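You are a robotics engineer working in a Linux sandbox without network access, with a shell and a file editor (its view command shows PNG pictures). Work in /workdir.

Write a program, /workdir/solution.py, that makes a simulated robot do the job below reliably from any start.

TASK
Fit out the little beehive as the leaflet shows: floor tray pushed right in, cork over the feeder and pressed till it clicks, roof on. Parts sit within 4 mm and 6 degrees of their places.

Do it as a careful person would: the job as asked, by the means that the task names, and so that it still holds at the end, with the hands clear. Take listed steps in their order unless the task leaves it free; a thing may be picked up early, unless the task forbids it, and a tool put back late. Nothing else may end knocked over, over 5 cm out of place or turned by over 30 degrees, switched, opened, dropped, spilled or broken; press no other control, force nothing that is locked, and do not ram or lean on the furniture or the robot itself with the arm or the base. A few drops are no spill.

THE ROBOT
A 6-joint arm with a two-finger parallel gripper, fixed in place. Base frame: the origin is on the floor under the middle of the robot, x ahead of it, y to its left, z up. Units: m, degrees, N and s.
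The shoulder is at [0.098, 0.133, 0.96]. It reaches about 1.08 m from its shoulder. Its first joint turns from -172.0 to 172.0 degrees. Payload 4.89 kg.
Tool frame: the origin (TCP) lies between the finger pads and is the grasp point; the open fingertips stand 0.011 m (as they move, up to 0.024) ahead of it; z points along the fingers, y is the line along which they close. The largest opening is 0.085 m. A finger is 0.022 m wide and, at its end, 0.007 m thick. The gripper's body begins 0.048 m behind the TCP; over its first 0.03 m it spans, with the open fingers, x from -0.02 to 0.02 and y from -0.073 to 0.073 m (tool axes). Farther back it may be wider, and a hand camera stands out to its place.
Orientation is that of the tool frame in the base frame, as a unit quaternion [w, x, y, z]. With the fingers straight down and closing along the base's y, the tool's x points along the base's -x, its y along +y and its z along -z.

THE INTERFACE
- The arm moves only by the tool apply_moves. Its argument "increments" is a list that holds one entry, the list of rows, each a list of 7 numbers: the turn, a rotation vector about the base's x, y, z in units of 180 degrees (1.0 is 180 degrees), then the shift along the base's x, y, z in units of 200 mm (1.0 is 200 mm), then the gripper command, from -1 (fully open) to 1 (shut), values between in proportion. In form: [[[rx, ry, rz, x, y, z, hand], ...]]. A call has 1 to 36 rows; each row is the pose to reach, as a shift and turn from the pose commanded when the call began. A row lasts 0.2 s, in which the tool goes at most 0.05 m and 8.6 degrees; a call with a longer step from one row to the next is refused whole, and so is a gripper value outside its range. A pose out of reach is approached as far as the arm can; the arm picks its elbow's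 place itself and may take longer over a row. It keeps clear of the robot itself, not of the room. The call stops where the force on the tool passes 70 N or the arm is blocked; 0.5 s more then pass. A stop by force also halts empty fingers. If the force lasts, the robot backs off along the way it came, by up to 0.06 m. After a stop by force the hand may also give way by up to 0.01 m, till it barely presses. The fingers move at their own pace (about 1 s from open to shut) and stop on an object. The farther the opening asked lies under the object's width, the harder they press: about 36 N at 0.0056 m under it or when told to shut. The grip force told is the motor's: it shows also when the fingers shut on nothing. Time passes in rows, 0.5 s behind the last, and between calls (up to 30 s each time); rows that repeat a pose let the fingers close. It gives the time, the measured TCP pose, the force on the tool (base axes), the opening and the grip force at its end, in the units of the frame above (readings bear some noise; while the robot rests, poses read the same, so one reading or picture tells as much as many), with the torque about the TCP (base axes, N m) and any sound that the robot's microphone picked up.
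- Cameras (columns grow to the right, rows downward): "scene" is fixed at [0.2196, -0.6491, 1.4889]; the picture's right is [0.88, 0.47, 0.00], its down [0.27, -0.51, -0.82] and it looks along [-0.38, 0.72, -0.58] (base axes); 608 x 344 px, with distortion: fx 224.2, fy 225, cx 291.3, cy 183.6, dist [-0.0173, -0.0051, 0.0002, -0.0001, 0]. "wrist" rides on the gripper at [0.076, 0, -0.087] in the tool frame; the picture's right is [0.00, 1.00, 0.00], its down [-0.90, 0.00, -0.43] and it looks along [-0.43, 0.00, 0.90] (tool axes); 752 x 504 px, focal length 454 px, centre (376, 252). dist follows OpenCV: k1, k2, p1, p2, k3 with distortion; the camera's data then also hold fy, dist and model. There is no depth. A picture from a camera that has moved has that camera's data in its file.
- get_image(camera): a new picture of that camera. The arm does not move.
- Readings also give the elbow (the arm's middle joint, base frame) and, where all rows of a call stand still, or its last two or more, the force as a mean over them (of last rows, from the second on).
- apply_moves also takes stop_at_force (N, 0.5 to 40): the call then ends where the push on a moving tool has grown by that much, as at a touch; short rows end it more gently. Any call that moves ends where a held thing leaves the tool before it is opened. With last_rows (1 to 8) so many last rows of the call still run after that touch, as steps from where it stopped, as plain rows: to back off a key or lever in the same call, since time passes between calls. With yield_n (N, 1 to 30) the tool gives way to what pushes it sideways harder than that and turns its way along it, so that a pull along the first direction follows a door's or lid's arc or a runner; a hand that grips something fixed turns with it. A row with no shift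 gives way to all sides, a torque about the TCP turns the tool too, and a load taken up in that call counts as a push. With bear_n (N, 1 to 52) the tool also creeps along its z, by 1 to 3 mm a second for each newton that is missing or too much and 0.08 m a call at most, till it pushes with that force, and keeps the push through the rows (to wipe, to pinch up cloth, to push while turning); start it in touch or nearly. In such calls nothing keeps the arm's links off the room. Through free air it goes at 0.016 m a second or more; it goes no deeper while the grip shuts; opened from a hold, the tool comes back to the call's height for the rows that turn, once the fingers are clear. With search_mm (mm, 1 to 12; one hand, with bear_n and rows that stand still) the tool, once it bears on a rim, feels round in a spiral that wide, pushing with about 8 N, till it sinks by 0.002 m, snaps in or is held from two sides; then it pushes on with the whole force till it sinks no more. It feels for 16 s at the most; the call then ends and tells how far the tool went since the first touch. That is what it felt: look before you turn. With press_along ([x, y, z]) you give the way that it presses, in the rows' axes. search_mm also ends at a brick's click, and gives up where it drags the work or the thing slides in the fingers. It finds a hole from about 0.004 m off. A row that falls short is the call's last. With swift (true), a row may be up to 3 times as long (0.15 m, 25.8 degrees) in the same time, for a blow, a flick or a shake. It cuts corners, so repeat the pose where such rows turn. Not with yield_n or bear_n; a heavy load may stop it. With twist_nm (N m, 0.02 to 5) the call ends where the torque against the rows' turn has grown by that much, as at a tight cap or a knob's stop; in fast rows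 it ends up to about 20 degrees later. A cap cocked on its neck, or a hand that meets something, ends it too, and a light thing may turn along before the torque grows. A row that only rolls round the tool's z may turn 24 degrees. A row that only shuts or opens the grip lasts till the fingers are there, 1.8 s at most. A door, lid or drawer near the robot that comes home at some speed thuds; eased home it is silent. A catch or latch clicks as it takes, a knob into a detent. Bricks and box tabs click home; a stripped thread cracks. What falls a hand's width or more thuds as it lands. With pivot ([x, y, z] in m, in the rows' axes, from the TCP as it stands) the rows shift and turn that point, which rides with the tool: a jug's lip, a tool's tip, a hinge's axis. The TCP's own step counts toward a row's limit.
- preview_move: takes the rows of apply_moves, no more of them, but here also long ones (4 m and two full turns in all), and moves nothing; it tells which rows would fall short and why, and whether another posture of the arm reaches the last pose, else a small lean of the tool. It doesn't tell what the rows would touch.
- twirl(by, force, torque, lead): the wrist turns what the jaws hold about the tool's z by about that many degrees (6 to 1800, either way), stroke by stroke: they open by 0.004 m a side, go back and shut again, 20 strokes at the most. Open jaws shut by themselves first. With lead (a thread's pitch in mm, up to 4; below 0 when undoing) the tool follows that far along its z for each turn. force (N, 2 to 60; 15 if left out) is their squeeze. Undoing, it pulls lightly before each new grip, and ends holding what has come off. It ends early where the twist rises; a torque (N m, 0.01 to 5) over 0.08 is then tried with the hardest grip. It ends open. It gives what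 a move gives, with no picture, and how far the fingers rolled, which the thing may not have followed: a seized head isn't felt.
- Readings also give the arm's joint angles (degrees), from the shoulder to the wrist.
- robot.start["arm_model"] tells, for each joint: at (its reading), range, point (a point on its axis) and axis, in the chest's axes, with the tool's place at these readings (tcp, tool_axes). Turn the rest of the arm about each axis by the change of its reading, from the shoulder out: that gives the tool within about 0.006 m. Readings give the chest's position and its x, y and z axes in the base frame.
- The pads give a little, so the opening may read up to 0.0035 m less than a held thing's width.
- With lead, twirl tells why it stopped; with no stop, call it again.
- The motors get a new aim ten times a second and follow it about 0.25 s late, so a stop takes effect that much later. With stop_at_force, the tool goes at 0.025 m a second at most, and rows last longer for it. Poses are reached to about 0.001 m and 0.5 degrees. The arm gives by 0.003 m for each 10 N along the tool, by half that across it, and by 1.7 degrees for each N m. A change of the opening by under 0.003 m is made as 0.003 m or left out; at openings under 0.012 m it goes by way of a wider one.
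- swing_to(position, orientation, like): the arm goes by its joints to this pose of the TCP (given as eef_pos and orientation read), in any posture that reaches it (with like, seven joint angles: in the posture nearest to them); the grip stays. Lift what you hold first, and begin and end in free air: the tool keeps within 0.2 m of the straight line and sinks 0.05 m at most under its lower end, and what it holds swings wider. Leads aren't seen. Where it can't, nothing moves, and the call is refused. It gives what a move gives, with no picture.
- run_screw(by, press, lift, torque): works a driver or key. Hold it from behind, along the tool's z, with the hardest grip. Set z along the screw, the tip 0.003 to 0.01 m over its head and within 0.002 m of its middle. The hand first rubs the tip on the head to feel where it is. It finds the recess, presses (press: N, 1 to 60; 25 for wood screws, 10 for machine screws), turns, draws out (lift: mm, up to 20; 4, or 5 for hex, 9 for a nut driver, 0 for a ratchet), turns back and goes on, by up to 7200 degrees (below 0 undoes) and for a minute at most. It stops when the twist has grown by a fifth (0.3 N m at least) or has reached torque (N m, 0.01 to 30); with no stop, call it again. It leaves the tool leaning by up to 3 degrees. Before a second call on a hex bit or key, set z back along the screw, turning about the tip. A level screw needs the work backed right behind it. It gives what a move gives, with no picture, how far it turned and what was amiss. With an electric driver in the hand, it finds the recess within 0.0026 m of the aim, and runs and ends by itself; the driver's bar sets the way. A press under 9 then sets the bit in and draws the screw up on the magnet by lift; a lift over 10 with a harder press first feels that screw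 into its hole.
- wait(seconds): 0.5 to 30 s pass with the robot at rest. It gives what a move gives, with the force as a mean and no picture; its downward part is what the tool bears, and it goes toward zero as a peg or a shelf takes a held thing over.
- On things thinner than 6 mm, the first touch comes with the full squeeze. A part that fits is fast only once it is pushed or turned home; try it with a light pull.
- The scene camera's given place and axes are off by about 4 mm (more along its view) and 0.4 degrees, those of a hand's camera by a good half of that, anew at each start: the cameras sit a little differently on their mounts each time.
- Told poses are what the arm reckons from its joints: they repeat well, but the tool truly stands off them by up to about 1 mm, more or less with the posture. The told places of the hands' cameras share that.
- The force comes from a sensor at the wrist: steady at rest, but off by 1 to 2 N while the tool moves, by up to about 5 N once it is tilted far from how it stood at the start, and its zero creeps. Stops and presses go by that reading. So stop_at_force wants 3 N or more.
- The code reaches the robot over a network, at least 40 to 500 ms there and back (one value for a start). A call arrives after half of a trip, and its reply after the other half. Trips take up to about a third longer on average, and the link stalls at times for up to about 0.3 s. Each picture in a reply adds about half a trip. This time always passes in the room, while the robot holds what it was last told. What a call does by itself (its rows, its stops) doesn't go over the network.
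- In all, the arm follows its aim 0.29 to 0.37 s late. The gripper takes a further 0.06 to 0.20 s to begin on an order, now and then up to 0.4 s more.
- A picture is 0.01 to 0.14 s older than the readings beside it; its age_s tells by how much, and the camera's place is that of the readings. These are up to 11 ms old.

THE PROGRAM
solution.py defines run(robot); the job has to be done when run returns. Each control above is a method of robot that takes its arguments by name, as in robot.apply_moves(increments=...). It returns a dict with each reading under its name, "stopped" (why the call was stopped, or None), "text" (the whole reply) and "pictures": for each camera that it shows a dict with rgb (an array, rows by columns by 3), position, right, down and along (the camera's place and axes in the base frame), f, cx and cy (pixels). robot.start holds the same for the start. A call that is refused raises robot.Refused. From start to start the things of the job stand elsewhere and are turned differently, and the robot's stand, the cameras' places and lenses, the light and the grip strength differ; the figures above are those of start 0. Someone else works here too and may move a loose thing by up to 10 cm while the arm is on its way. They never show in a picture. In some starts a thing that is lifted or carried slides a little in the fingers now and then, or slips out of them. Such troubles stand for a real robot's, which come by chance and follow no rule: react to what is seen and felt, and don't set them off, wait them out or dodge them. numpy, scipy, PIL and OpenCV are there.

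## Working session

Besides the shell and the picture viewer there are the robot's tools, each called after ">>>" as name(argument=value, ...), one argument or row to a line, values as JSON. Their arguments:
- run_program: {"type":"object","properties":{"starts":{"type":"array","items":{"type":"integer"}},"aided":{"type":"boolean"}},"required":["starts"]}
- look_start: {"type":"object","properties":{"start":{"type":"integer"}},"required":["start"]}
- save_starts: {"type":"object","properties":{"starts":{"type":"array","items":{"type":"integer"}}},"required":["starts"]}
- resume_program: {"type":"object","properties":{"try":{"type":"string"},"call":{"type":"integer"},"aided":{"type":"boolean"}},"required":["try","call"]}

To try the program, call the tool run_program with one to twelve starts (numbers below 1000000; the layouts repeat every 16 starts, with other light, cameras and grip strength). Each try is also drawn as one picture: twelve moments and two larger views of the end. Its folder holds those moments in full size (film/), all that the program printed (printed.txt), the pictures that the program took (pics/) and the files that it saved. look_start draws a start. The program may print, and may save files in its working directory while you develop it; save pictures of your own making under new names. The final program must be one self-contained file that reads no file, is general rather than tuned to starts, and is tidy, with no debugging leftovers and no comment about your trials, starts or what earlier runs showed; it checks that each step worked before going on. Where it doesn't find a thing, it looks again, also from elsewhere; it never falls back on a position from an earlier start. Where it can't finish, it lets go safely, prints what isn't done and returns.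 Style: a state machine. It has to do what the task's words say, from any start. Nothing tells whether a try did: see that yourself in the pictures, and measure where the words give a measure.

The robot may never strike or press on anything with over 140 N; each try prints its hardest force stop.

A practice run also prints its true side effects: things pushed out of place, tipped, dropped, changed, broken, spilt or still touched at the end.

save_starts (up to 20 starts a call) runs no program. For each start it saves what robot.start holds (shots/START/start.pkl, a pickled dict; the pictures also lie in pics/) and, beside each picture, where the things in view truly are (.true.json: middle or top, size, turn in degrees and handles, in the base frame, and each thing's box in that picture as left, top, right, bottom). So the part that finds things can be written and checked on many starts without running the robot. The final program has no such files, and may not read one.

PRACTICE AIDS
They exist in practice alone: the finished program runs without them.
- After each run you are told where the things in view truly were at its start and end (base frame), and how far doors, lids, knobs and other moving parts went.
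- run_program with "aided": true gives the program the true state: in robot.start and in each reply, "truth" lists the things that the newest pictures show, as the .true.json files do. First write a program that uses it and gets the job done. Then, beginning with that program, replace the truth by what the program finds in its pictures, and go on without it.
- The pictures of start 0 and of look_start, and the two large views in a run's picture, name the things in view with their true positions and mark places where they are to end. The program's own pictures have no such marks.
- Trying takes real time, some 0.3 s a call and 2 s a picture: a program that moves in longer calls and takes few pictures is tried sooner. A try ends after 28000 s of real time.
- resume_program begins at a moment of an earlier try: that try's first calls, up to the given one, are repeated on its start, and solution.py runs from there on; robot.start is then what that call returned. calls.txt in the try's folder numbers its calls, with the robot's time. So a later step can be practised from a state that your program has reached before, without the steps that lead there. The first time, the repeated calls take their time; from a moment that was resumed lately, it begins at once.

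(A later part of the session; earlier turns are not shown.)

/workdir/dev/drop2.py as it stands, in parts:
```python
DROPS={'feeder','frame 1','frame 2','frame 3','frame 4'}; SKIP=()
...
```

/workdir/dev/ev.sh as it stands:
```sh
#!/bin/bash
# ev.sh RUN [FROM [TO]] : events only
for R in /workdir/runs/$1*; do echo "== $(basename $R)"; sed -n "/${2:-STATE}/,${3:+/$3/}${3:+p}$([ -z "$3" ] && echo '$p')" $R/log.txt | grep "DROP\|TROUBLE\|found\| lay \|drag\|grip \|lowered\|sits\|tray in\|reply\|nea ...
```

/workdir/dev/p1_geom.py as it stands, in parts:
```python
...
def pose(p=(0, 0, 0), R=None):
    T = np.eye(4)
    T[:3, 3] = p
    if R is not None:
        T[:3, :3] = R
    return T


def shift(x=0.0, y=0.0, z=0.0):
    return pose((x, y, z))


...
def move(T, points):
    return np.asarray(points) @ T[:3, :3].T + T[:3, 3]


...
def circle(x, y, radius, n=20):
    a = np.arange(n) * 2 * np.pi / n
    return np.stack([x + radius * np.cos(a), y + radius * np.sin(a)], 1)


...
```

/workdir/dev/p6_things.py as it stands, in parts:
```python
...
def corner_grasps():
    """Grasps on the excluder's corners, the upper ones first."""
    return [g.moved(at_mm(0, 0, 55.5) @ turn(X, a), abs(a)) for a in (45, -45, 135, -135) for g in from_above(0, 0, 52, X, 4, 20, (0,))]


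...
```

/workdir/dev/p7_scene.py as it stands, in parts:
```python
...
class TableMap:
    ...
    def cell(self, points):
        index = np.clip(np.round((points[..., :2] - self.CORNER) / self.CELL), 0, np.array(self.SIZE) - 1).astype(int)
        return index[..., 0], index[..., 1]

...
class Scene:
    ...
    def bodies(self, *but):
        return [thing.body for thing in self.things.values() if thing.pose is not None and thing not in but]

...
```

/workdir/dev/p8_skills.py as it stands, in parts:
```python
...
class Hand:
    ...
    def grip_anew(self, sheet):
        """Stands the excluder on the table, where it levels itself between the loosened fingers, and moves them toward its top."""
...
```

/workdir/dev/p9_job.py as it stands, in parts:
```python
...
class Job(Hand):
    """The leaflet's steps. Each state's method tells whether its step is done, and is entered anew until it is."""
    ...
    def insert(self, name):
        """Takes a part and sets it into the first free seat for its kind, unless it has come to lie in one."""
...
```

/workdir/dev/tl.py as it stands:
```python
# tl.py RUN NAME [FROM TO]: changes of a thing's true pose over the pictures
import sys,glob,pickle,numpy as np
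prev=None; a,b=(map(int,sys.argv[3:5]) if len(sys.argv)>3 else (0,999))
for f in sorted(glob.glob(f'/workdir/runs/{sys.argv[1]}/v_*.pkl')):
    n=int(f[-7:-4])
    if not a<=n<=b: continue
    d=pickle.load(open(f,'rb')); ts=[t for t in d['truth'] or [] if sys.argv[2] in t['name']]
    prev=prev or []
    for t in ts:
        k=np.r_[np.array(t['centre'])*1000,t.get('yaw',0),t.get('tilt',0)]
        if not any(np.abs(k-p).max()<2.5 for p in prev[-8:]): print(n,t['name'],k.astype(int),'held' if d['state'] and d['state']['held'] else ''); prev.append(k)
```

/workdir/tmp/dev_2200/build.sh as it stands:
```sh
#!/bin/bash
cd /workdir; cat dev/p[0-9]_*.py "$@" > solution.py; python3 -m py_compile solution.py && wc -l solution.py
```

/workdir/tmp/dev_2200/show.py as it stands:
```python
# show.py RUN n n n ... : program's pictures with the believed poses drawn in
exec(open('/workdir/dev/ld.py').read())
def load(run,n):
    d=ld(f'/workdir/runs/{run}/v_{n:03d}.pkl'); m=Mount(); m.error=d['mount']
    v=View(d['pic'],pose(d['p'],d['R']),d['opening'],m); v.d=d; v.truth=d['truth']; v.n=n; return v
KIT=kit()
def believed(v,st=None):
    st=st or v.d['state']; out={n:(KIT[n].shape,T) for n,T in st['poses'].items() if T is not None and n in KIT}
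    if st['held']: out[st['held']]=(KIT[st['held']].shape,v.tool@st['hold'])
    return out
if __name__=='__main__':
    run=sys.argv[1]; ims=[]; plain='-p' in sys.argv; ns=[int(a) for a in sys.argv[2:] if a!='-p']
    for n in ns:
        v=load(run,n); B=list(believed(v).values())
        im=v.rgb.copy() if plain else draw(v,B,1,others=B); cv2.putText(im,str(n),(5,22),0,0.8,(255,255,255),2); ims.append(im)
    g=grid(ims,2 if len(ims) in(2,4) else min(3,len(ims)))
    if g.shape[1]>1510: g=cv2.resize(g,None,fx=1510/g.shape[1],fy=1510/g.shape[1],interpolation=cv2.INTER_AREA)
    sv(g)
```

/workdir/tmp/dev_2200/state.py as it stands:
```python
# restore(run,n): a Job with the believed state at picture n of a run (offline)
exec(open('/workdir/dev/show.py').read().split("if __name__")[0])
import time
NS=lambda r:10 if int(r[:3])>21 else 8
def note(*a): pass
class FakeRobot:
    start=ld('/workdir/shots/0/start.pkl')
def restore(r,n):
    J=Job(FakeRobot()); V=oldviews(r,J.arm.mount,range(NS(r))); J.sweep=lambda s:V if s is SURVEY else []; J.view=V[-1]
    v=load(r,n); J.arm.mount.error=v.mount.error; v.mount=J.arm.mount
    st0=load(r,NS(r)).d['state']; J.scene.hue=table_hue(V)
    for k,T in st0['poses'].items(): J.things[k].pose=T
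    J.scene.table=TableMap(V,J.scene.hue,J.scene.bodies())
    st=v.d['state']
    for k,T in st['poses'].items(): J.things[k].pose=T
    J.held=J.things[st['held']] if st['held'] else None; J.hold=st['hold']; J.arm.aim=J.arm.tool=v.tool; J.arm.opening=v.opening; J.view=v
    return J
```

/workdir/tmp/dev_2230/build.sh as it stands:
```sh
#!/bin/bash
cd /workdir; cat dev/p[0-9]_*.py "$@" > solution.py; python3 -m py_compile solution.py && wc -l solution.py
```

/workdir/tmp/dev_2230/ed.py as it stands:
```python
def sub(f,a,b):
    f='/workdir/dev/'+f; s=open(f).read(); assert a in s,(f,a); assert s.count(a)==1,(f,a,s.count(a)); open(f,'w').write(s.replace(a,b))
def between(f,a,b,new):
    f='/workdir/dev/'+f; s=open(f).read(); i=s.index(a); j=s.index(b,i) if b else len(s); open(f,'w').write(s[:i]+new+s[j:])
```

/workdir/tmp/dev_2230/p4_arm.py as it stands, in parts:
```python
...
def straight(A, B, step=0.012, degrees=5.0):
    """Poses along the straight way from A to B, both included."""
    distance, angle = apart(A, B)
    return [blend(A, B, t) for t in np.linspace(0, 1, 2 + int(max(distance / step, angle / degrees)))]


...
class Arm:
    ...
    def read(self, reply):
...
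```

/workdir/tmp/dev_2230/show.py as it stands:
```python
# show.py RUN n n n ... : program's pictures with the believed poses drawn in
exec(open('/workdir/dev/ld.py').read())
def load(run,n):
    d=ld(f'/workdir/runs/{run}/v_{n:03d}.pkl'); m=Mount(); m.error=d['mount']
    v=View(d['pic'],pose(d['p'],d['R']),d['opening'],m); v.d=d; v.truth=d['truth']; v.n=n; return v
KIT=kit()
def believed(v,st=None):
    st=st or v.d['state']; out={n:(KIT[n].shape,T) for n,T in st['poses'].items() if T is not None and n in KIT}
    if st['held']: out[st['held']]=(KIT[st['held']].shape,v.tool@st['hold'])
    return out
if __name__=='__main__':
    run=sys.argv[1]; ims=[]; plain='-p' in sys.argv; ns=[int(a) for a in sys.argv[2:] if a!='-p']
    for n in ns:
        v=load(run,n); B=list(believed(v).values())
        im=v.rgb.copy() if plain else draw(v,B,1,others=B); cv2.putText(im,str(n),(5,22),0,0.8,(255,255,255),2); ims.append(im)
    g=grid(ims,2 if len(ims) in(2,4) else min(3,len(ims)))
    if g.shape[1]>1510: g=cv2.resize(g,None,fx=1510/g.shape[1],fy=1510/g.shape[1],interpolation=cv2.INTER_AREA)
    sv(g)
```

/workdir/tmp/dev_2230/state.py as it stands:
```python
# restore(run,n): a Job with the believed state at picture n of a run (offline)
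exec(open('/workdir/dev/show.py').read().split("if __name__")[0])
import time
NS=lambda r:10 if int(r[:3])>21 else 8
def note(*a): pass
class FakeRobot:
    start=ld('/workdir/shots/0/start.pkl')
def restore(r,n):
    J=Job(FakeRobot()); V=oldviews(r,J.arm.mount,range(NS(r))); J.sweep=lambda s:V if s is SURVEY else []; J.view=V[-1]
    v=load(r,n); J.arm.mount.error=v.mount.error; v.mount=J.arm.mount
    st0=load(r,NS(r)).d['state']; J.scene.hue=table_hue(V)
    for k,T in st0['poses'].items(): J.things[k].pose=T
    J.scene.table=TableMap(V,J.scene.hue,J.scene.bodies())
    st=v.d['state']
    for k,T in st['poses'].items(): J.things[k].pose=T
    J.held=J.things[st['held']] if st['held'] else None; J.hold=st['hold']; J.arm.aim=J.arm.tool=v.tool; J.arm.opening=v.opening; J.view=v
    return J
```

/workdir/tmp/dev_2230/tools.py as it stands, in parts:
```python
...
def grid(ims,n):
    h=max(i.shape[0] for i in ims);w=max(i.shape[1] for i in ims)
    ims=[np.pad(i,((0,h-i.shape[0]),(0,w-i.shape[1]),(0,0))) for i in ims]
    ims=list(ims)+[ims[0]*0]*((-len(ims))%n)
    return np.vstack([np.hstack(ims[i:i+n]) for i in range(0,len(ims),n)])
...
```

```bash
cd /workdir && python - <<'E'
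import sys; sys.path.insert(0,'dev')
from ed import *
between('p8_skills.py','''        goals = sorted((g for g in sheet.grasps + corner''','''            for spot in spots if way''','''        goals = sorted(sheet.grasps, key=lambda g: g.cost)[:2] + corner_grasps()
        for goal, lay in itertools.product((g for g in goals if g.pose[0, 1] * grasp.pose[0, 1] > 0), sheet.lays):
            way = np.array([shift(z=0.03) @ lay.rest @ grasp.pose, *(lay.rest @ straight(grasp.pose, goal.pose))])
''')
E
cat > tmp/e1.py <<'E'
exec(open('/workdir/dev/state.py').read())
ims=[]
for r in ('033_start96','033_start104','033_start109','033_start77','033_start94','033_start99'):
    J=restore(r,10); t=J.scene.table
    top=np.uint8(t.inside>0); c=cv2.findContours(top,cv2.RETR_EXTERNAL,cv2.CHAIN_APPROX_NONE)[0][0]
    P=cv2.approxPolyDP(c,1.5,True)[:,0,::-1]*t.CELL+t.CORNER
    print(r,J.arm.kinematics.shoulder.round(3),P.round(2).tolist())
    im=np.dstack([top*90]*3).astype(np.uint8); im[t.away[0]<0]=(200,60,60)
    for s,T in J.scene.bodies(): cv2.fillConvexPoly(im,cv2.convexHull(np.int32(t.cell(move(T,s.corners)))[::-1].T.copy()),(220,200,60))
    a,b=t.cell(J.arm.kinematics.shoulder); cv2.circle(im,(int(b),int(a)),8,(80,120,255),-1)
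    ims.append(cv2.resize(im[::-1,::-1],None,fx=2,fy=2,interpolation=0))
sv(grid(ims,3))
E
python tmp/e1.py
```

```text
033_start96 [ 0.06 -0.    0.96] [[0.0, 0.7], [0.03, 0.62], [0.94, -0.29], [0.98, -0.29], [1.44, 0.17], [1.44, 0.22], [0.5, 1.16], [0.46, 1.16]]
033_start104 [ 0.06 -0.    0.96] [[-0.07, 0.56], [-0.07, 0.52], [0.87, -0.42], [0.92, -0.42], [1.37, 0.03], [1.37, 0.08], [0.43, 1.02], [0.39, 1.02]]
033_start109 [ 0.06 -0.    0.96] [[-0.07, 0.63], [-0.07, 0.58], [0.87, -0.36], [0.91, -0.36], [1.37, 0.11], [1.37, 0.15], [0.43, 1.09], [0.39, 1.09]]
033_start77 [ 0.06 -0.    0.96] [[-0.07, 0.63], [-0.07, 0.58], [0.87, -0.35], [0.92, -0.35], [1.37, 0.11], [1.37, 0.15], [0.43, 1.09], [0.39, 1.09]]
033_start94 [ 0.06 -0.    0.96] [[0.0, 0.56], [0.0, 0.51], [0.94, -0.42], [0.99, -0.42], [1.44, 0.03], [1.44, 0.08], [0.5, 1.02], [0.46, 1.02]]
033_start99 [ 0.06 -0.    0.96] [[0.07, 0.49], [0.07, 0.45], [1.01, -0.49], [1.06, -0.49], [1.45, -0.1], [1.46, 0.07], [0.57, 0.95], [0.53, 0.95]]
```

View /workdir/tmp/o.png

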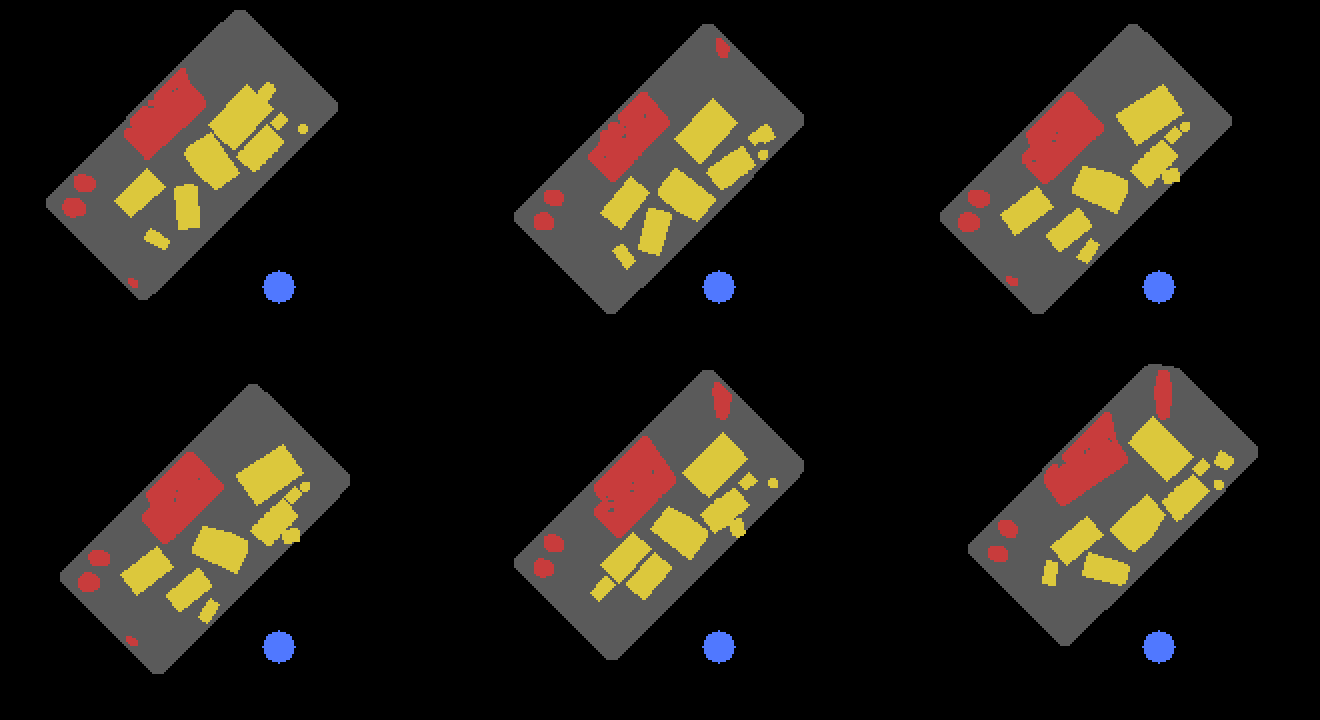

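```bash
cd /workdir && cat > tmp/opt.py <<'E'
SEED=0
SKIP=('floor tray','gate','feeder','frame','crown','cork','roof','check'); DROPS={'excluder'}
_res=Job.resume
def _r2(self):
    for t in self.things.values():
        if t.lost and getattr(t,'given_up',0): t.lost=False
    _res(self)
Job.resume=_r2
_pick=Job.pick; _once=[1]
def _pk(self,thing,grasps,usable):
    r=_pick(self,thing,grasps,usable)
    if r and thing.name=='excluder' and _once[0]:
        _once[0]=0; a=_armed[0]; _armed[0]=None; self.grip_anew(thing); _armed[0]=a
    return r
Job.pick=_pk
Job.suits=lambda self,H,spare,_s=Job.suits:_s(self,H,spare)
E
dev/build.sh dev/dbg.py dev/drop2.py tmp/opt.py
```

```text
2440 solution.py
```

>>> run_program(
  starts=[0,1,2,3,4,5,6,7],
  aided=true,
)

```text
start 0: the program ran to its end; ended at 264 s after 89 calls; force stops 0; side effects: none; picture: runs/035_start0/film.png
truly, at the start (base frame, m): hive body middle [0.678, 0.342, 0.813], turned -145.0 degrees; floor tray middle [0.457, 0.458, 0.754], turned -175.0 degrees; entrance gate middle [1.038, 0.057, 0.745], turned 47.0 degrees; queen excluder middle [0.81, 0.032, 0.803], turned -45.0 degrees; feeder middle [0.298, 0.607, 0.792], turned 149.0 degrees; comb frame middle [0.689, 0.152, 0.798], turned -45.0 degrees; comb frame middle [0.719, 0.122, 0.798], turned -45.0 degrees; comb frame middle [0.749, 0.093, 0.798], turned -45.0 degrees; comb frame middle [0.779, 0.063, 0.798], turned -45.0 degrees; crown board middle [0.528, 0.697, 0.751], turned 134.0 degrees; hive roof middle [0.908, 0.194, 0.778], turned 137.0 degrees; cork middle [0.852, -0.119, 0.75], turned 36.0 degrees; frame holder middle [0.75, 0.092, 0.754], turned -45.0 degrees; gate holder middle [0.887, -0.003,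 0.753], turned 45.0 degrees
truly, at the end (base frame, m): hive body middle [0.693, 0.375, 0.813], turned 65.0 degrees; floor tray middle [0.457, 0.458, 0.754], turned -175.0 degrees; entrance gate middle [1.038, 0.057, 0.745], turned 47.0 degrees; queen excluder middle [0.657, 0.332, 0.768], turned 159.0 degrees; feeder middle [0.298, 0.607, 0.792], turned 149.0 degrees; comb frame middle [0.69, 0.152, 0.798], turned -45.0 degrees; comb frame middle [0.72, 0.122, 0.798], turned -45.0 degrees; comb frame middle [0.749, 0.092, 0.798], turned -45.0 degrees; comb frame middle [0.779, 0.063, 0.798], turned -45.0 degrees; crown board middle [0.528, 0.697, 0.751], turned 134.0 degrees; hive roof middle [0.908, 0.194, 0.778], turned 137.0 degrees; cork middle [0.852, -0.119, 0.75], turned 36.0 degrees; leaflet middle [0.898, 0.567, 0.873], turned -47.0 degrees
excluder:FAIL the excluder can't be taken

start 1: the program ran to its end; ended at 245 s after 75 calls; force stops 0; side effects: none; picture: runs/035_start1/film.png
truly, at the start (base frame, m): hive body middle [0.69, 0.246, 0.813], turned -42.0 degrees; floor tray middle [0.418, 0.422, 0.754], turned -82.0 degrees; entrance gate middle [0.957, -0.17, 0.745], turned 42.0 degrees; queen excluder middle [0.874, -0.048, 0.803], turned -43.0 degrees; feeder middle [0.292, 0.615, 0.792], turned 101.0 degrees; comb frame middle [0.75, 0.067, 0.798], turned -43.0 degrees; comb frame middle [0.78, 0.039, 0.798], turned -43.0 degrees; comb frame middle [0.811, 0.01, 0.798], turned -43.0 degrees; comb frame middle [0.842, -0.018, 0.798], turned -43.0 degrees; crown board middle [0.587, 0.533, 0.751], turned -45.0 degrees; hive roof middle [0.972, 0.12, 0.778], turned -44.0 degrees; cork middle [1.065, -0.104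, 0.75], turned 36.0 degrees
truly, at the end (base frame, m): hive body middle [0.69, 0.246, 0.813], turned -42.0 degrees; floor tray middle [0.418, 0.422, 0.754], turned -82.0 degrees; entrance gate middle [0.957, -0.17, 0.745], turned 42.0 degrees; queen excluder middle [0.678, 0.273, 0.903], turned -41.0 degrees; feeder middle [0.292, 0.615, 0.792], turned 101.0 degrees; comb frame middle [0.75, 0.067, 0.798], turned -43.0 degrees; comb frame middle [0.781, 0.039, 0.798], turned -43.0 degrees; comb frame middle [0.811, 0.01, 0.798], turned -43.0 degrees; comb frame middle [0.842, -0.018, 0.798], turned -43.0 degrees; crown board middle [0.587, 0.533, 0.751], turned -45.0 degrees; hive roof middle [0.972, 0.12, 0.778], turned -44.0 degrees; cork middle [1.065, -0.104, 0.75], turned 36.0 degrees; frame holder middle [0.812, 0.01, 0.754], turned -43.0 degrees
excluder:FAIL the excluder can't be taken

start 2: the program ran to its end; ended at 267 s after 92 calls; force stops 0; side effects: none; picture: runs/035_start2/film.png
truly, at the start (base frame, m): hive body middle [0.525, 0.225, 0.813], turned -132.0 degrees; floor tray middle [0.318, 0.373, 0.754], turned -57.0 degrees; entrance gate middle [0.84, -0.232, 0.745], turned 137.0 degrees; queen excluder middle [0.71, -0.056, 0.803], turned -52.0 degrees; feeder middle [0.192, 0.641, 0.792], turned 75.0 degrees; comb frame middle [0.605, 0.078, 0.798], turned -52.0 degrees; comb frame middle [0.631, 0.045, 0.798], turned -52.0 degrees; comb frame middle [0.657, 0.012, 0.798], turned -52.0 degrees; comb frame middle [0.683, -0.021, 0.798], turned -52.0 degrees; crown board middle [0.435, 0.57, 0.751], turned 147.0 degrees; hive roof middle [0.864, 0.104, 0.778], turned -36.0 degrees; cork middle [0.959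, -0.121, 0.75], turned -171.0 degrees; frame holder middle [0.658, 0.011, 0.754], turned -52.0 degrees
truly, at the end (base frame, m): hive body middle [0.595, 0.247, 0.813], turned -28.0 degrees; floor tray middle [0.318, 0.373, 0.754], turned -57.0 degrees; entrance gate middle [0.84, -0.232, 0.745], turned 137.0 degrees; queen excluder middle [0.639, 0.388, 0.742], turned -123.0 degrees; feeder middle [0.192, 0.641, 0.792], turned 75.0 degrees; comb frame middle [0.606, 0.076, 0.798], turned -52.0 degrees; comb frame middle [0.632, 0.043, 0.798], turned -52.0 degrees; comb frame middle [0.658, 0.01, 0.798], turned -52.0 degrees; comb frame middle [0.685, -0.023, 0.798], turned -52.0 degrees; crown board middle [0.435, 0.57, 0.751], turned 147.0 degrees; hive roof middle [0.864, 0.104, 0.778], turned -36.0 degrees; cork middle [0.959, -0.121, 0.75], turned -171.0 degrees; frame holder middle [0.659, 0.009, 0.754], turned -52.0 degrees
excluder:FAIL the excluder can't be taken

start 3: the program ran to its end; ended at 245 s after 80 calls; force stops 0; side effects: none; picture: runs/035_start3/film.png
truly, at the start (base frame, m): hive body middle [0.673, 0.097, 0.813], turned -48.0 degrees; floor tray middle [0.445, 0.264, 0.754], turned 74.0 degrees; entrance gate middle [0.984, -0.328, 0.745], turned -30.0 degrees; queen excluder middle [0.865, -0.196, 0.803], turned -47.0 degrees; feeder middle [0.429, 0.542, 0.792], turned -99.0 degrees; comb frame middle [0.749, -0.071, 0.798], turned -47.0 degrees; comb frame middle [0.778, -0.102, 0.798], turned -47.0 degrees; comb frame middle [0.806, -0.133, 0.798], turned -47.0 degrees; comb frame middle [0.835, -0.164, 0.798], turned -47.0 degrees; crown board middle [0.588, 0.409, 0.751], turned -49.0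 degrees; hive roof middle [1.046, -0.008, 0.778], turned 45.0 degrees; cork middle [0.871, -0.299, 0.75], turned 108.0 degrees; frame holder middle [0.807, -0.133, 0.754], turned -47.0 degrees
truly, at the end (base frame, m): hive body middle [0.673, 0.097, 0.813], turned -48.0 degrees; floor tray middle [0.445, 0.264, 0.754], turned 74.0 degrees; entrance gate middle [0.984, -0.328, 0.745], turned -30.0 degrees; queen excluder middle [0.799, 0.235, 0.742], turned 39.0 degrees; feeder middle [0.429, 0.542, 0.792], turned -99.0 degrees; comb frame middle [0.751, -0.073, 0.798], turned -47.0 degrees; comb frame middle [0.779, -0.104, 0.798], turned -47.0 degrees; comb frame middle [0.808, -0.135, 0.798], turned -47.0 degrees; comb frame middle [0.837, -0.166, 0.798], turned -47.0 degrees; crown board middle [0.588, 0.409, 0.751], turned -49.0 degrees; hive roof middle [1.046, -0.008, 0.778], turned 45.0 degrees; cork middle [0.871, -0.299, 0.75], turned 108.0 degrees
excluder:FAIL the excluder can't be taken

start 4: the program ran to its end; ended at 247 s after 93 calls; force stops 0; side effects: none; picture: runs/035_start4/film.png
truly, at the start (base frame, m): hive body middle [0.658, 0.134, 0.813], turned 38.0 degrees; floor tray middle [0.407, 0.249, 0.754], turned -117.0 degrees; entrance gate middle [0.995, -0.172, 0.745], turned 44.0 degrees; queen excluder middle [0.794, -0.183, 0.803], turned -44.0 degrees; feeder middle [0.405, 0.514, 0.792], turned 9.0 degrees; comb frame middle [0.672, -0.065, 0.798], turned -44.0 degrees; comb frame middle [0.702, -0.094, 0.798], turned -44.0 degrees; comb frame middle [0.732, -0.123, 0.798], turned -44.0 degrees; comb frame middle [0.763, -0.152, 0.798], turned -44.0 degrees; crown board middle [0.57, 0.392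, 0.751], turned 139.0 degrees; hive roof middle [0.888, 0.006, 0.778], turned -45.0 degrees; cork middle [0.929, -0.293, 0.75], turned 81.0 degrees
truly, at the end (base frame, m): hive body middle [0.673, 0.15, 0.813], turned 53.0 degrees; floor tray middle [0.407, 0.249, 0.754], turned -117.0 degrees; entrance gate middle [0.995, -0.172, 0.745], turned 44.0 degrees; queen excluder middle [0.425, 0.104, 0.744], turned -65.0 degrees; feeder middle [0.405, 0.514, 0.792], turned 9.0 degrees; comb frame middle [0.673, -0.066, 0.798], turned -44.0 degrees; comb frame middle [0.703, -0.095, 0.798], turned -44.0 degrees; comb frame middle [0.733, -0.124, 0.798], turned -44.0 degrees; comb frame middle [0.763, -0.153, 0.798], turned -44.0 degrees; crown board middle [0.57, 0.392, 0.751], turned 139.0 degrees; hive roof middle [0.888, 0.006, 0.778], turned -45.0 degrees; cork middle [0.929, -0.293, 0.75], turned 81.0 degrees; frame holder middle [0.734, -0.125, 0.754], turned -44.0 degrees
excluder:FAIL the excluder can't be taken

start 5: the program ran to its end; ended at 214 s after 76 calls; force stops 0; side effects: none; picture: runs/035_start5/film.png
truly, at the start (base frame, m): hive body middle [0.692, 0.183, 0.813], turned -49.0 degrees; floor tray middle [0.448, 0.37, 0.754], turned 130.0 degrees; entrance gate middle [0.965, -0.221, 0.753], turned 35.0 degrees; queen excluder middle [0.888, -0.111, 0.803], turned -44.0 degrees; feeder middle [0.399, 0.608, 0.792], turned 107.0 degrees; comb frame middle [0.766, 0.008, 0.798], turned -44.0 degrees; comb frame middle [0.796, -0.021, 0.798], turned -44.0 degrees; comb frame middle [0.826, -0.051, 0.798], turned -44.0 degrees; comb frame middle [0.856, -0.08, 0.798], turned -44.0 degrees; crown board middle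 [0.589, 0.491, 0.751], turned -37.0 degrees; hive roof middle [0.979, 0.041, 0.778], turned -45.0 degrees; cork middle [0.858, -0.229, 0.75], turned 95.0 degrees
truly, at the end (base frame, m): hive body middle [0.692, 0.183, 0.813], turned -49.0 degrees; floor tray middle [0.448, 0.37, 0.754], turned 130.0 degrees; entrance gate middle [0.965, -0.221, 0.753], turned 35.0 degrees; queen excluder middle [0.889, 0.274, 0.742], turned -137.0 degrees; feeder middle [0.399, 0.608, 0.792], turned 107.0 degrees; comb frame middle [0.766, 0.007, 0.798], turned -44.0 degrees; comb frame middle [0.797, -0.022, 0.798], turned -44.0 degrees; comb frame middle [0.827, -0.051, 0.798], turned -44.0 degrees; comb frame middle [0.857, -0.081, 0.798], turned -44.0 degrees; crown board middle [0.589, 0.491, 0.751], turned -37.0 degrees; hive roof middle [0.979, 0.041, 0.778], turned -45.0 degrees; cork middle [0.858, -0.229, 0.75], turned 95.0 degrees; frame holder middle [0.827, -0.052, 0.754], turned -44.0 degrees
excluder:FAIL the excluder can't be taken

start 6: the program ran to its end; ended at 270 s after 90 calls; force stops 0; side effects: none; picture: runs/035_start6/film.png
truly, at the start (base frame, m): hive body middle [0.607, 0.196, 0.813], turned -127.0 degrees; floor tray middle [0.399, 0.319, 0.754], turned 129.0 degrees; entrance gate middle [0.928, -0.134, 0.751], turned 30.0 degrees; queen excluder middle [0.778, -0.098, 0.803], turned -37.0 degrees; feeder middle [0.311, 0.517, 0.792], turned 20.0 degrees; comb frame middle [0.643, 0.005, 0.798], turned -37.0 degrees; comb frame middle [0.676, -0.021, 0.798], turned -37.0 degrees; comb frame middle [0.71, -0.046, 0.798], turned -37.0 degrees; comb frame middle [0.743, -0.071, 0.798], turned -37.0 degrees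; crown board middle [0.476, 0.577, 0.751], turned -35.0 degrees; hive roof middle [0.987, -0.011, 0.778], turned 138.0 degrees; cork middle [0.864, -0.277, 0.75], turned 71.0 degrees; frame holder middle [0.711, -0.047, 0.754], turned -37.0 degrees
truly, at the end (base frame, m): hive body middle [0.652, 0.168, 0.813], turned -37.0 degrees; floor tray middle [0.399, 0.319, 0.754], turned 129.0 degrees; entrance gate middle [0.928, -0.134, 0.751], turned 30.0 degrees; queen excluder middle [0.764, 0.334, 0.742], turned -44.0 degrees; feeder middle [0.311, 0.517, 0.792], turned 20.0 degrees; comb frame middle [0.644, 0.004, 0.798], turned -37.0 degrees; comb frame middle [0.678, -0.022, 0.798], turned -37.0 degrees; comb frame middle [0.711, -0.047, 0.798], turned -37.0 degrees; comb frame middle [0.744, -0.072, 0.798], turned -37.0 degrees; crown board middle [0.476, 0.577, 0.751], turned -35.0 degrees; hive roof middle [0.987, -0.011, 0.778], turned 138.0 degrees; cork middle [0.864, -0.277, 0.75], turned 71.0 degrees; frame holder middle [0.712, -0.048, 0.754], turned -37.0 degrees; gate holder middle [0.887, -0.145, 0.753], turned 45.0 degrees
excluder:FAIL the excluder can't be taken

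start 7: the program ran to its end; ended at 224 s after 87 calls; force stops 0; side effects: none; picture: runs/035_start7/film.png
truly, at the start (base frame, m): hive body middle [0.574, 0.202, 0.813], turned 69.0 degrees; floor tray middle [0.309, 0.388, 0.754], turned 98.0 degrees; entrance gate middle [0.836, -0.215, 0.745], turned 54.0 degrees; queen excluder middle [0.774, -0.074, 0.803], turned -45.0 degrees; feeder middle [0.202, 0.518, 0.792], turned 124.0 degrees; comb frame middle [0.654, 0.046, 0.798], turned -45.0 degrees; comb frame middle [0.684, 0.016, 0.798], turned -45.0 degrees; comb frame middle [0.713, -0.013, 0.798], turned -45.0 degrees; comb frame middle [0.743, -0.043, 0.798], turned -45.0 degrees; crown board middle [0.485, 0.499, 0.751], turned -36.0 degrees; hive roof middle [0.855, 0.084, 0.778], turned -44.0 degrees; cork middle [0.943, -0.086, 0.75], turned 158.0 degrees
truly, at the end (base frame, m): hive body middle [0.595, 0.234, 0.813], turned 69.0 degrees; floor tray middle [0.309, 0.388, 0.754], turned 98.0 degrees; entrance gate middle [0.836, -0.215, 0.745], turned 54.0 degrees; queen excluder middle [0.453, 0.261, 0.742], turned 58.0 degrees; feeder middle [0.202, 0.518, 0.792], turned 124.0 degrees; comb frame middle [0.655, 0.045, 0.798], turned -45.0 degrees; comb frame middle [0.685, 0.015, 0.798], turned -45.0 degrees; comb frame middle [0.715, -0.015, 0.798], turned -45.0 degrees; comb frame middle [0.745, -0.044, 0.798], turned -45.0 degrees; crown board middle [0.485, 0.499, 0.751], turned -36.0 degrees; hive roof middle [0.855, 0.084, 0.778], turned -44.0 degrees; cork middle [0.943, -0.086, 0.75], turned 158.0 degrees; leaflet middle [0.779, 0.488, 0.873], turned -46.0 degrees; frame holder middle [0.716, -0.015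, 0.754], turned -45.0 degrees
excluder:FAIL the excluder can't be taken
```

```bash
cd /workdir && for s in 0 1 2 3 4 5 6 7; do dev/ev.sh 035_start$s "STATE put the excl" | head -7; grep "hold excl\|slid" runs/035_start$s/log.txt | cut -c1-110| sed -n '2,3p'; done; python dev/tl.py 035_start1 excluder
```

```text
== 035_start0
#48 v17 t120 grip excluder 0.0039 31.9 [-0.47  0.46 -0.07]
#50 v18 t123 lay excluder [580.0 200.0 740.0|0.0 0.0 0.0] [0.0 7.0 119.4|127.3 -127.3 0.0]
#55 v18 t138 grip excluder 0.0039 31.9 [-0.34 -0.38  0.03]
#62 v20 t151 DROP excluder 21 25 [680.5 303.8 914.5|0.1 0.0 45.4]
#62 v20 t151 TROUBLE the excluder slipped out of the fingers
#74 v25 t200 found excluder [829.0 504.1 757.1|-16.9 -35.0 -136.6]
#58 v20 t141 hold excluder 0.9269 168 [-0.0 -0.0 0.1|0.2 -0.0 0.0]
== 035_start1
#34 v14 t97 grip excluder 0.0039 21.7 [-0.75  0.16  0.95]
#36 v15 t100 lay excluder [550.0 380.0 740.0|0.0 0.0 0.0] [0.0 -7.0 119.4|127.3 127.3 0.0]
#41 v15 t118 grip excluder 0.0039 22.7 [-0.84 -0.31  0.56]
#48 v17 t132 DROP excluder 18 22 [711.8 310.7 914.4|0.0 -0.1 -39.1]
#48 v17 t132 TROUBLE the excluder slipped out of the fingers
#60 v22 t180 found excluder [771.6 533.5 738.2|-8.9 25.5 37.4]
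#44 v17 t122 hold excluder 0.7878 169 [-0.1 0.3 -0.1|-0.2 0.2 -0.1]
== 035_start2
#48 v17 t114 grip excluder 0.0039 29.9 [-0.17  0.27  0.82]
#50 v18 t116 lay excluder [640.0 410.0 740.0|0.0 0.0 30.0] [0.0 -7.0 119.4|127.3 127.3 0.0]
#55 v18 t133 grip excluder 0.0039 30.4 [ 0.65 -0.28  0.26]
#60 v20 t140    reply  [ 0.5 -0.1 -0.1] {'heard': 'thud'}
#62 v20 t143 DROP excluder 21 25 [659.5 383.3 859.7|-0.2 0.1 26.9]
#62 v20 t143 TROUBLE the excluder slipped out of the fingers
#58 v20 t136 hold excluder 0.8739 168 [0.3 0.1 0.1|-0.1 0.0 0.1]
== 035_start3
#34 v14 t91 grip excluder 0.004 32 [-1.83  1.14  0.88]
#36 v15 t94 lay excluder [820.0 200.0 740.0|0.0 0.0 0.0] [0.0 -7.0 119.4|127.3 127.3 0.0]
#41 v15 t109 grip excluder 0.004 32.3 [-0.67 -0.01  0.18]
#48 v17 t119 DROP excluder 18 22 [821.6 200.5 806.2|0.0 -0.1 -0.1]
#48 v17 t119 TROUBLE the excluder slipped out of the fingers
#65 v24 t183 found excluder [852.9 251.4 741.8|13.1 -89.5 13.4]
#44 v17 t112 hold excluder 0.8924 170 [0.0 0.3 0.5|-0.4 0.0 -0.0]
== 035_start4
#48 v17 t106 grip excluder 0.0043 26.5 [-1.17  1.23  0.69]
#50 v18 t108 lay excluder [580.0 -10.0 740.0|0.0 0.0 0.0] [0.0 -7.0 119.4|127.3 127.3 0.0]
#55 v18 t122 grip excluder 0.0041 26.3 [-0.1   0.25 -0.19]
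#60 v20 t130    reply  [-0.2  0.3 -0.4] {'heard': 'thud'}
#62 v20 t132 DROP excluder 21 25 [477.3 129.9 883.1|-0.1 -0.1 25.0]
#62 v20 t132 TROUBLE the excluder slipped out of the fingers
#58 v20 t124 hold excluder 0.8629 171 [-0.2 -0.0 0.1|-0.1 0.2 -0.2]
== 035_start5
#34 v14 t87 grip excluder 0.0041 26.1 [-0.62  0.66  0.7 ]
#36 v15 t90 lay excluder [850.0 260.0 740.0|0.0 0.0 30.0] [0.0 -7.0 119.4|127.3 127.3 0.0]
#41 v15 t104 grip excluder 0.0041 26.2 [-0.21 -0.62  0.07]
#48 v17 t112 DROP excluder 18 22 [850.6 260.2 794.3|-0.0 -0.0 30.2]
#48 v17 t112 TROUBLE the excluder slipped out of the fingers
#61 v22 t162 found excluder [851.5 234.0 744.4|-101.9 -43.0 -98.3]
#44 v17 t106 hold excluder 0.9181 170 [-0.1 -0.1 -0.2|-0.3 -0.1 0.0]
== 035_start6
#48 v17 t120 grip excluder 0.0039 32.9 [-1.27  0.99  0.44]
#50 v18 t122 lay excluder [730.0 320.0 740.0|0.0 0.0 30.0] [0.0 -7.0 119.4|127.3 127.3 0.0]
#55 v18 t139 grip excluder 0.0039 33 [-0.04 -0.06  0.31]
#62 v20 t150 DROP excluder 21 25 [734.6 258.7 914.7|-0.1 -0.1 -1.3]
#62 v20 t150 TROUBLE the excluder slipped out of the fingers
#75 v25 t205 found excluder [802.7 375.2 747.9|-25.2 22.0 46.8]
#58 v20 t142 hold excluder 0.92 170 [0.0 -0.1 0.1|-0.3 0.0 0.0]
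== 035_start7
#48 v17 t109 grip excluder 0.004 36.6 [-1.01  1.59  0.64]
#50 v18 t112 lay excluder [460.0 350.0 740.0|0.0 0.0 0.0] [0.0 -7.0 119.4|127.3 127.3 0.0]
#55 v18 t128 grip excluder 0.004 36.7 [-0.19  0.28 -0.29]
#62 v20 t138 DROP excluder 21 25 [503.0 336.3 914.5|-0.1 -0.1 26.8]
#62 v20 t138 TROUBLE the excluder slipped out of the fingers
#72 v24 t172 found excluder [603.1 527.9 748.7|-71.9 -20.5 -107.1]
#58 v20 t131 hold excluder 0.8569 164 [0.1 0.1 0.3|-0.5 -0.0 -0.1]
0 queen excluder [874 -48 803 -43   2] 
15 queen excluder [875 -49 843 -43   1] held
16 queen excluder [550 380 795   0   0] held
17 queen excluder [550 380 820   0   0] held
18 queen excluder [678 273 903 -41  42] 
```

```bash
cd /workdir && for r in runs/02[0-9]_* runs/03[0-3]_*; do [ -f $r/log.txt ] && awk -v r=$(basename $r) '/ grip /{g=$0; t=$3; sub("t","",t); n=$1} /left the tool/{u=$3; sub("t","",u); split(g,a," "); print r, a[5], a[6], "after", u-t, "s", substr($0, index($0,"stopped"), 18), ($0~/thud/?"thud":"")}' $r/log.txt; done; ls runs | grep -c "^02[0-2]\|^02[6-9]\|^03[013]"
```

```text
020_start3 excluder 0.004 after 3 s stopped in row 5:  
020_start3 crown board after 7 s stopped in row 11: thud
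020_start7 crown board after 207 s stopped in row 13: thud
021_start17 frame 1 after 2 s stopped in row 5:  
021_start20 frame 4 after 5 s stopped in row 10: thud
021_start7 floor tray after 7 s stopped in row 18: thud
021_start7 floor tray after 4 s stopped in row 5:  
021_start7 gate 0.06 after 14 s stopped in row 15: thud
021_start9 gate 0.0631 after 1 s stopped in row 4:  
021_start9 gate 0.0631 after 1 s stopped: stopped i 
021_start9 frame 3 after 2 s stopped in row 5:  
021_start9 roof 0.0199 after 2 s stopped in row 5:  
022_start8 frame 4 after 2 s stopped in row 5:  
023_start45 frame 1 after 2 s stopped in row 5:  
025_start51 frame 4 after 114 s stopped in row 1:  
025_start51 frame 4 after 109 s stopped in row 1:  
025_start58 frame 4 after 8 s stopped in row 16: thud
025_start58 frame 4 after 5 s stopped in row 5:  
027_start15 gate 0.0099 after 3 s stopped in row 12: 
027_start3 frame 1 after 2 s stopped in row 5:  
027_start7 gate 0.0101 after 3 s stopped in row 12: 
027_start9 hive 0.012 after 5 s stopped in row 6:  
029_start7 frame 1 after 2 s stopped in row 6:  
029_start7 frame 4 after 22 s stopped in row 4:  
029_start9 gate 0.0677 after 7 s stopped in row 10: 
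030_start3 frame 4 after 8 s stopped in row 15: 
031_start74 feeder 0.0079 after 6 s stopped in row 9:  
031_start74 frame 4 after 9 s stopped in row 18: 
031_start74 frame 4 after 11 s stopped in row 12: thud
031_start74 crown board after 6 s stopped in row 5:  
031_start75 frame 2 after 3 s stopped in row 8:  
031_start9 roof 0.0199 after 2 s stopped in row 6:  
032_start85 gate 0.0756 after 12 s stopped in row 32: 
032_start85 gate 0.0756 after 13 s stopped in row 5:  
032_start85 frame 4 after 87 s stopped in row 1:  thud
032_start85 frame 4 after 20 s stopped in row 15: 
032_start85 frame 4 after 16 s stopped in row 2:  
033_start109 frame 4 after 7 s stopped in row 17: 
033_start93 frame 3 after 2 s stopped in row 5:  
033_start96 excluder 0.004 after 132 s stopped in row 10: thud
73
```

```bash
cd /workdir && cat dev/p5_find.py; python dev/show.py 035_start6 21 22 23 24 -p
```

```text
# ---------------------------------------------------------------- finding things by their colours

# Logarithms of red to green, of green to blue and of the brightness, less the table's: middle and spread.
COLOURS = {"table": ((0, 0, -0.15), (0.045, 0.05, 0.45)), "wood": ((0.22, 0.01, 0.4), (0.07, 0.055, 0.22)),
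           "cork": ((0.34, 0.16, -0.05), (0.06, 0.07, 0.3)), "white": ((0.11, -0.17, 0.55), (0.06, 0.06, 0.25)),
           "blue": ((-0.2, -0.65, -0.25), (0.16, 0.19, 0.5)), "green": ((-0.55, 0.2, -0.8), (0.17, 0.14, 0.7)),
           "yellow": ((0.4, 1.0, -0.35), (0.12, 0.3, 0.55)), "red": ((0.92, -0.02, -0.25), (0.16, 0.1, 0.4)),
           "mesh": ((0.2, -0.1, -0.4), (0.05, 0.05, 0.25))}


def hues(rgb):
    level = np.log(cv2.blur(rgb, (3, 3)).astype(np.float32) + 6)
    return np.stack([level[..., 0] - level[..., 1], level[..., 1] - level[..., 2], level.mean(-1)], -1)


def table_hue(views):
    """The colour of the table top, the commonest pale green in the pictures."""
    h = np.vstack([hues(v.rgb)[::4, ::4].reshape(-1, 3) for v in views])
    hue = np.median(h[(np.abs(h[:, 1] - h[:, 0] - 0.39) < 0.21) & (np.abs(h[:, 0] + h[:, 1] - 0.15) < 0.4)], 0)
    return np.median(h[np.linalg.norm(h[:, :2] - hue[:2], axis=1) < 0.08], 0)


def likeness(view, colour, table):
    """How much each pixel looks like this colour, from 0 to 1."""
    if colour not in view.shades:
        h = hues(view.rgb) - np.float32(table)
        bare = np.hypot(h[..., 0], h[..., 1]) < 0.06
        h[..., 2] -= np.clip(np.median(h[bare, 2]), -0.3, 0.3) if bare.mean() > 0.05 else 0
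        middle, width = np.float32(COLOURS[colour])
        view.shades[colour] = 1 / (1 + (np.sum(((h - middle) / width) ** 2, -1) / 5) ** 3)
    return view.shades[colour]


def covered(view, things):
    """The pixels that the hand or these things cover."""
    mask = view.hand.astype(np.uint8)
    for shape, T in things:
        for solid in shape.solids:
            corners = move(T, solid.corners)
            if move(inv(view.camera), corners)[:, 2].min() > 0.02:
                cv2.fillConvexPoly(mask, cv2.convexHull(view.project(corners)[0].astype(np.int32)), 1)
    return mask > 0


class Blot:
    """A thing's look from afar: solids of one colour, known by the contrast across their outlines."""

    def __init__(self, colour, solids, blur):
        self.colour, self.blur = colour, blur * MM
        rows = np.vstack([s.edge_points(2.2 * blur) for s in solids])
        self.points, _, self.left, self.right = np.split(rows[:, :12], 4, axis=1)
        self.outward = (self.left + self.right) / np.linalg.norm(self.left + self.right, axis=1, keepdims=True)
        self.middle = self.points.mean(0)
        self.radius = np.linalg.norm(self.points - self.middle, axis=1).max()

    def contrast(self, shades, poses, blur):
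        """For a stack of poses, how well the outline parts this colour from others in the (view, shade) pairs."""
        total, count = np.zeros(len(poses)), np.zeros(len(poses))
        for view, shade in shades:
            near = np.flatnonzero(view.project(poses[:, :3] @ np.r_[self.middle, 1], -250)[1])
            eyes = np.einsum("nji,nj->ni", poses[near, :3, :3], view.camera[:3, 3] - poses[near, :3, 3])
            a, b = (eyes @ n.T - np.sum(self.points * n, 1) for n in (self.left, self.right))
            i, k = np.nonzero(a * b < 0)
            T = poses[near[i]]
            at = np.einsum("nij,nj->ni", T[:, :3, :3], self.points[k]) + T[:, :3, 3]
            out = np.einsum("nij,nj->ni", T[:, :3, :3], self.outward[k]) * blur
            sides = [np.where(seen, shade[row, col], np.nan) for row, col, seen in map(view.pixels, (at - out, at + out))]
            known = ~np.isnan(sides[0] - sides[1])
            total += np.bincount(near[i[known]], (sides[0] - sides[1])[known], len(poses))
            count += np.bincount(near[i[known]], minlength=len(poses))
        return total / (count + 0.12 * len(self.points))

    def guesses(self, shades, rest, cells, keep=6):
        """The likeliest poses over the table's cells, for the thing lying as the pose rest tells."""
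        middle = move(rest, self.middle)
        rest = shift(-middle[0], -middle[1]) @ rest
        present = np.zeros(len(cells), bool)
        for view, shade in shades:
            size = int(view.f[0] * self.radius / max(view.camera[2, 3] - TABLE - middle[2], 0.1)) | 1
            row, col, seen = view.pixels(np.c_[cells, np.full(len(cells), TABLE + middle[2])])
            present |= seen & (cv2.blur(np.nan_to_num(shade), (size, size))[row, col] > 0.08)
        spin = min(np.degrees(1.3 * self.blur / self.radius), 20)
        places = np.array([(x, y, a) for x, y in cells[present] for a in np.arange(0, 360, spin)]).reshape(-1, 3)

        def score(batch, blur):
            return np.concatenate([self.contrast(shades, planars(batch[i:i + 4000]) @ rest, blur)
                                   for i in range(0, len(batch), 4000)])

        found, scores = [], score(places, self.blur) if len(places) else np.zeros(1)
        steps = np.array(list(itertools.product((0, -1, 1), repeat=3))) * (self.blur, self.blur, spin)
        while len(found) < keep and scores.max() > 0.12:
            place = places[scores.argmax()]
            scores[(np.hypot(*(places[:, :2] - place[:2]).T) < self.radius / 2) & (np.abs(wrap(places[:, 2] - place[2])) < 50)] = 0
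            for share in (0.7, 0.5, 0.35, 0.25, 0.15, 0.1):
                near = score(place + share * steps, max(min(1.5 * share, 1) * self.blur, 3 * MM))
                place = place + share * steps[near.argmax()]
            found.append((near.max(), planar(*place) @ rest))
        return found


class Clues:
    """What a picture shows beyond the known things: for each colour of a sought shape, where it is and shouldn't be."""

    STEP = 2

    def __init__(self, view, shape, bodies, table, hue):
        self.view, self.names = view, sorted({s.colour for s in shape.solids})
        rays, eye = view.rays(self.STEP), view.camera[:3, 3]
        self.depth = (TABLE - eye[2]) / np.minimum(rays[..., 2], -1e-3)
        expected = np.where(table.margin(eye + rays * self.depth[..., None]) > 0, "table", "floor").astype("U8")
        for other, T in bodies:
            for solid in other.solids:
                self.draw(solid, T, rays, expected)

        def small(image):
            return cv2.resize(np.float32(image), self.depth.shape[::-1], interpolation=cv2.INTER_AREA)

        explained = np.max([small(likeness(view, c, hue)) * cv2.dilate(np.float32(expected == c), np.ones((4, 4))) for c in COLOURS], 0)
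        own = [small(likeness(view, c, hue)) * np.where(expected == "floor", 0.4, 1) for c in self.names]
        if shape is EXCLUDER:
            own = [cv2.morphologyEx(own[0], cv2.MORPH_CLOSE, np.ones((5, 5)))]
            explained *= 1 - own[0] * (expected != "white")
        self.maps = np.array([((shade + np.max(own, 0)) / 2 - explained - 0.1) * (1 - small(view.hand)) for shade in own])

    def draw(self, solid, T, rays, expected):
        """Enters a solid into the maps of depth and of expected colour."""
        uv = self.view.project(move(T, solid.corners))[0] / self.STEP
        low, high = (np.clip(end, 0, self.depth.shape[::-1]).astype(int) for end in (uv.min(0), uv.max(0) + 2))
        patch = np.s_[low[1]:high[1], low[0]:high[0]]
        rate = rays[patch] @ (T[:3, :3] @ solid.planes[:, :3].T) + 1e-12
        t = -(solid.planes @ inv(T) @ self.view.camera[:, 3]) / rate
        enter, leave = np.where(rate < 0, t, 0).max(-1), np.where(rate > 0, t, 9).min(-1)
        nearest = enter < np.minimum(leave, self.depth[patch])
        self.depth[patch][nearest], expected[patch][nearest] = enter[nearest], solid.colour

    def blurred(self, blur):
        """The maps, blurred by a length at the depth of the picture's middle."""
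        pixels = blur * self.view.f[0] / self.STEP / np.median(self.depth)
        return np.array([cv2.GaussianBlur(np.float32(m), (0, 0), pixels) for m in self.maps])

    def read(self, maps, points, layers):
        """The maps' values at these points; zero where they are hidden."""
        uv, inside = self.view.project(points)
        col, row = (np.clip(uv[..., i] / self.STEP, 0, self.depth.shape[1 - i] - 1).astype(int) for i in (0, 1))
        depth = (points - self.view.camera[:3, 3]) @ self.view.camera[:3, 2]
        return maps[layers, row, col] * (inside & (depth < self.depth[row, col] + 6 * MM))

    def support(self, maps, shape, poses, count):
        """How well the picture bears out each of the poses, from -1 to about 1."""
        points, normals, colours = (a[:count] for a in shape.skin)
        eyes = np.einsum("nji,nj->ni", poses[:, :3, :3], self.view.camera[:3, 3] - poses[:, :3, 3])
        facing = np.maximum(eyes @ normals.T - np.sum(points * normals, 1), 0) / np.linalg.norm(eyes - shape.middle, axis=1)[:, None]
        at = points @ poses[:, :3, :3].transpose(0, 2, 1) + poses[:, None, :3, 3]
        return 4 * np.mean(facing * self.read(maps, at, np.searchsorted(self.names, colours)), 1)
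```

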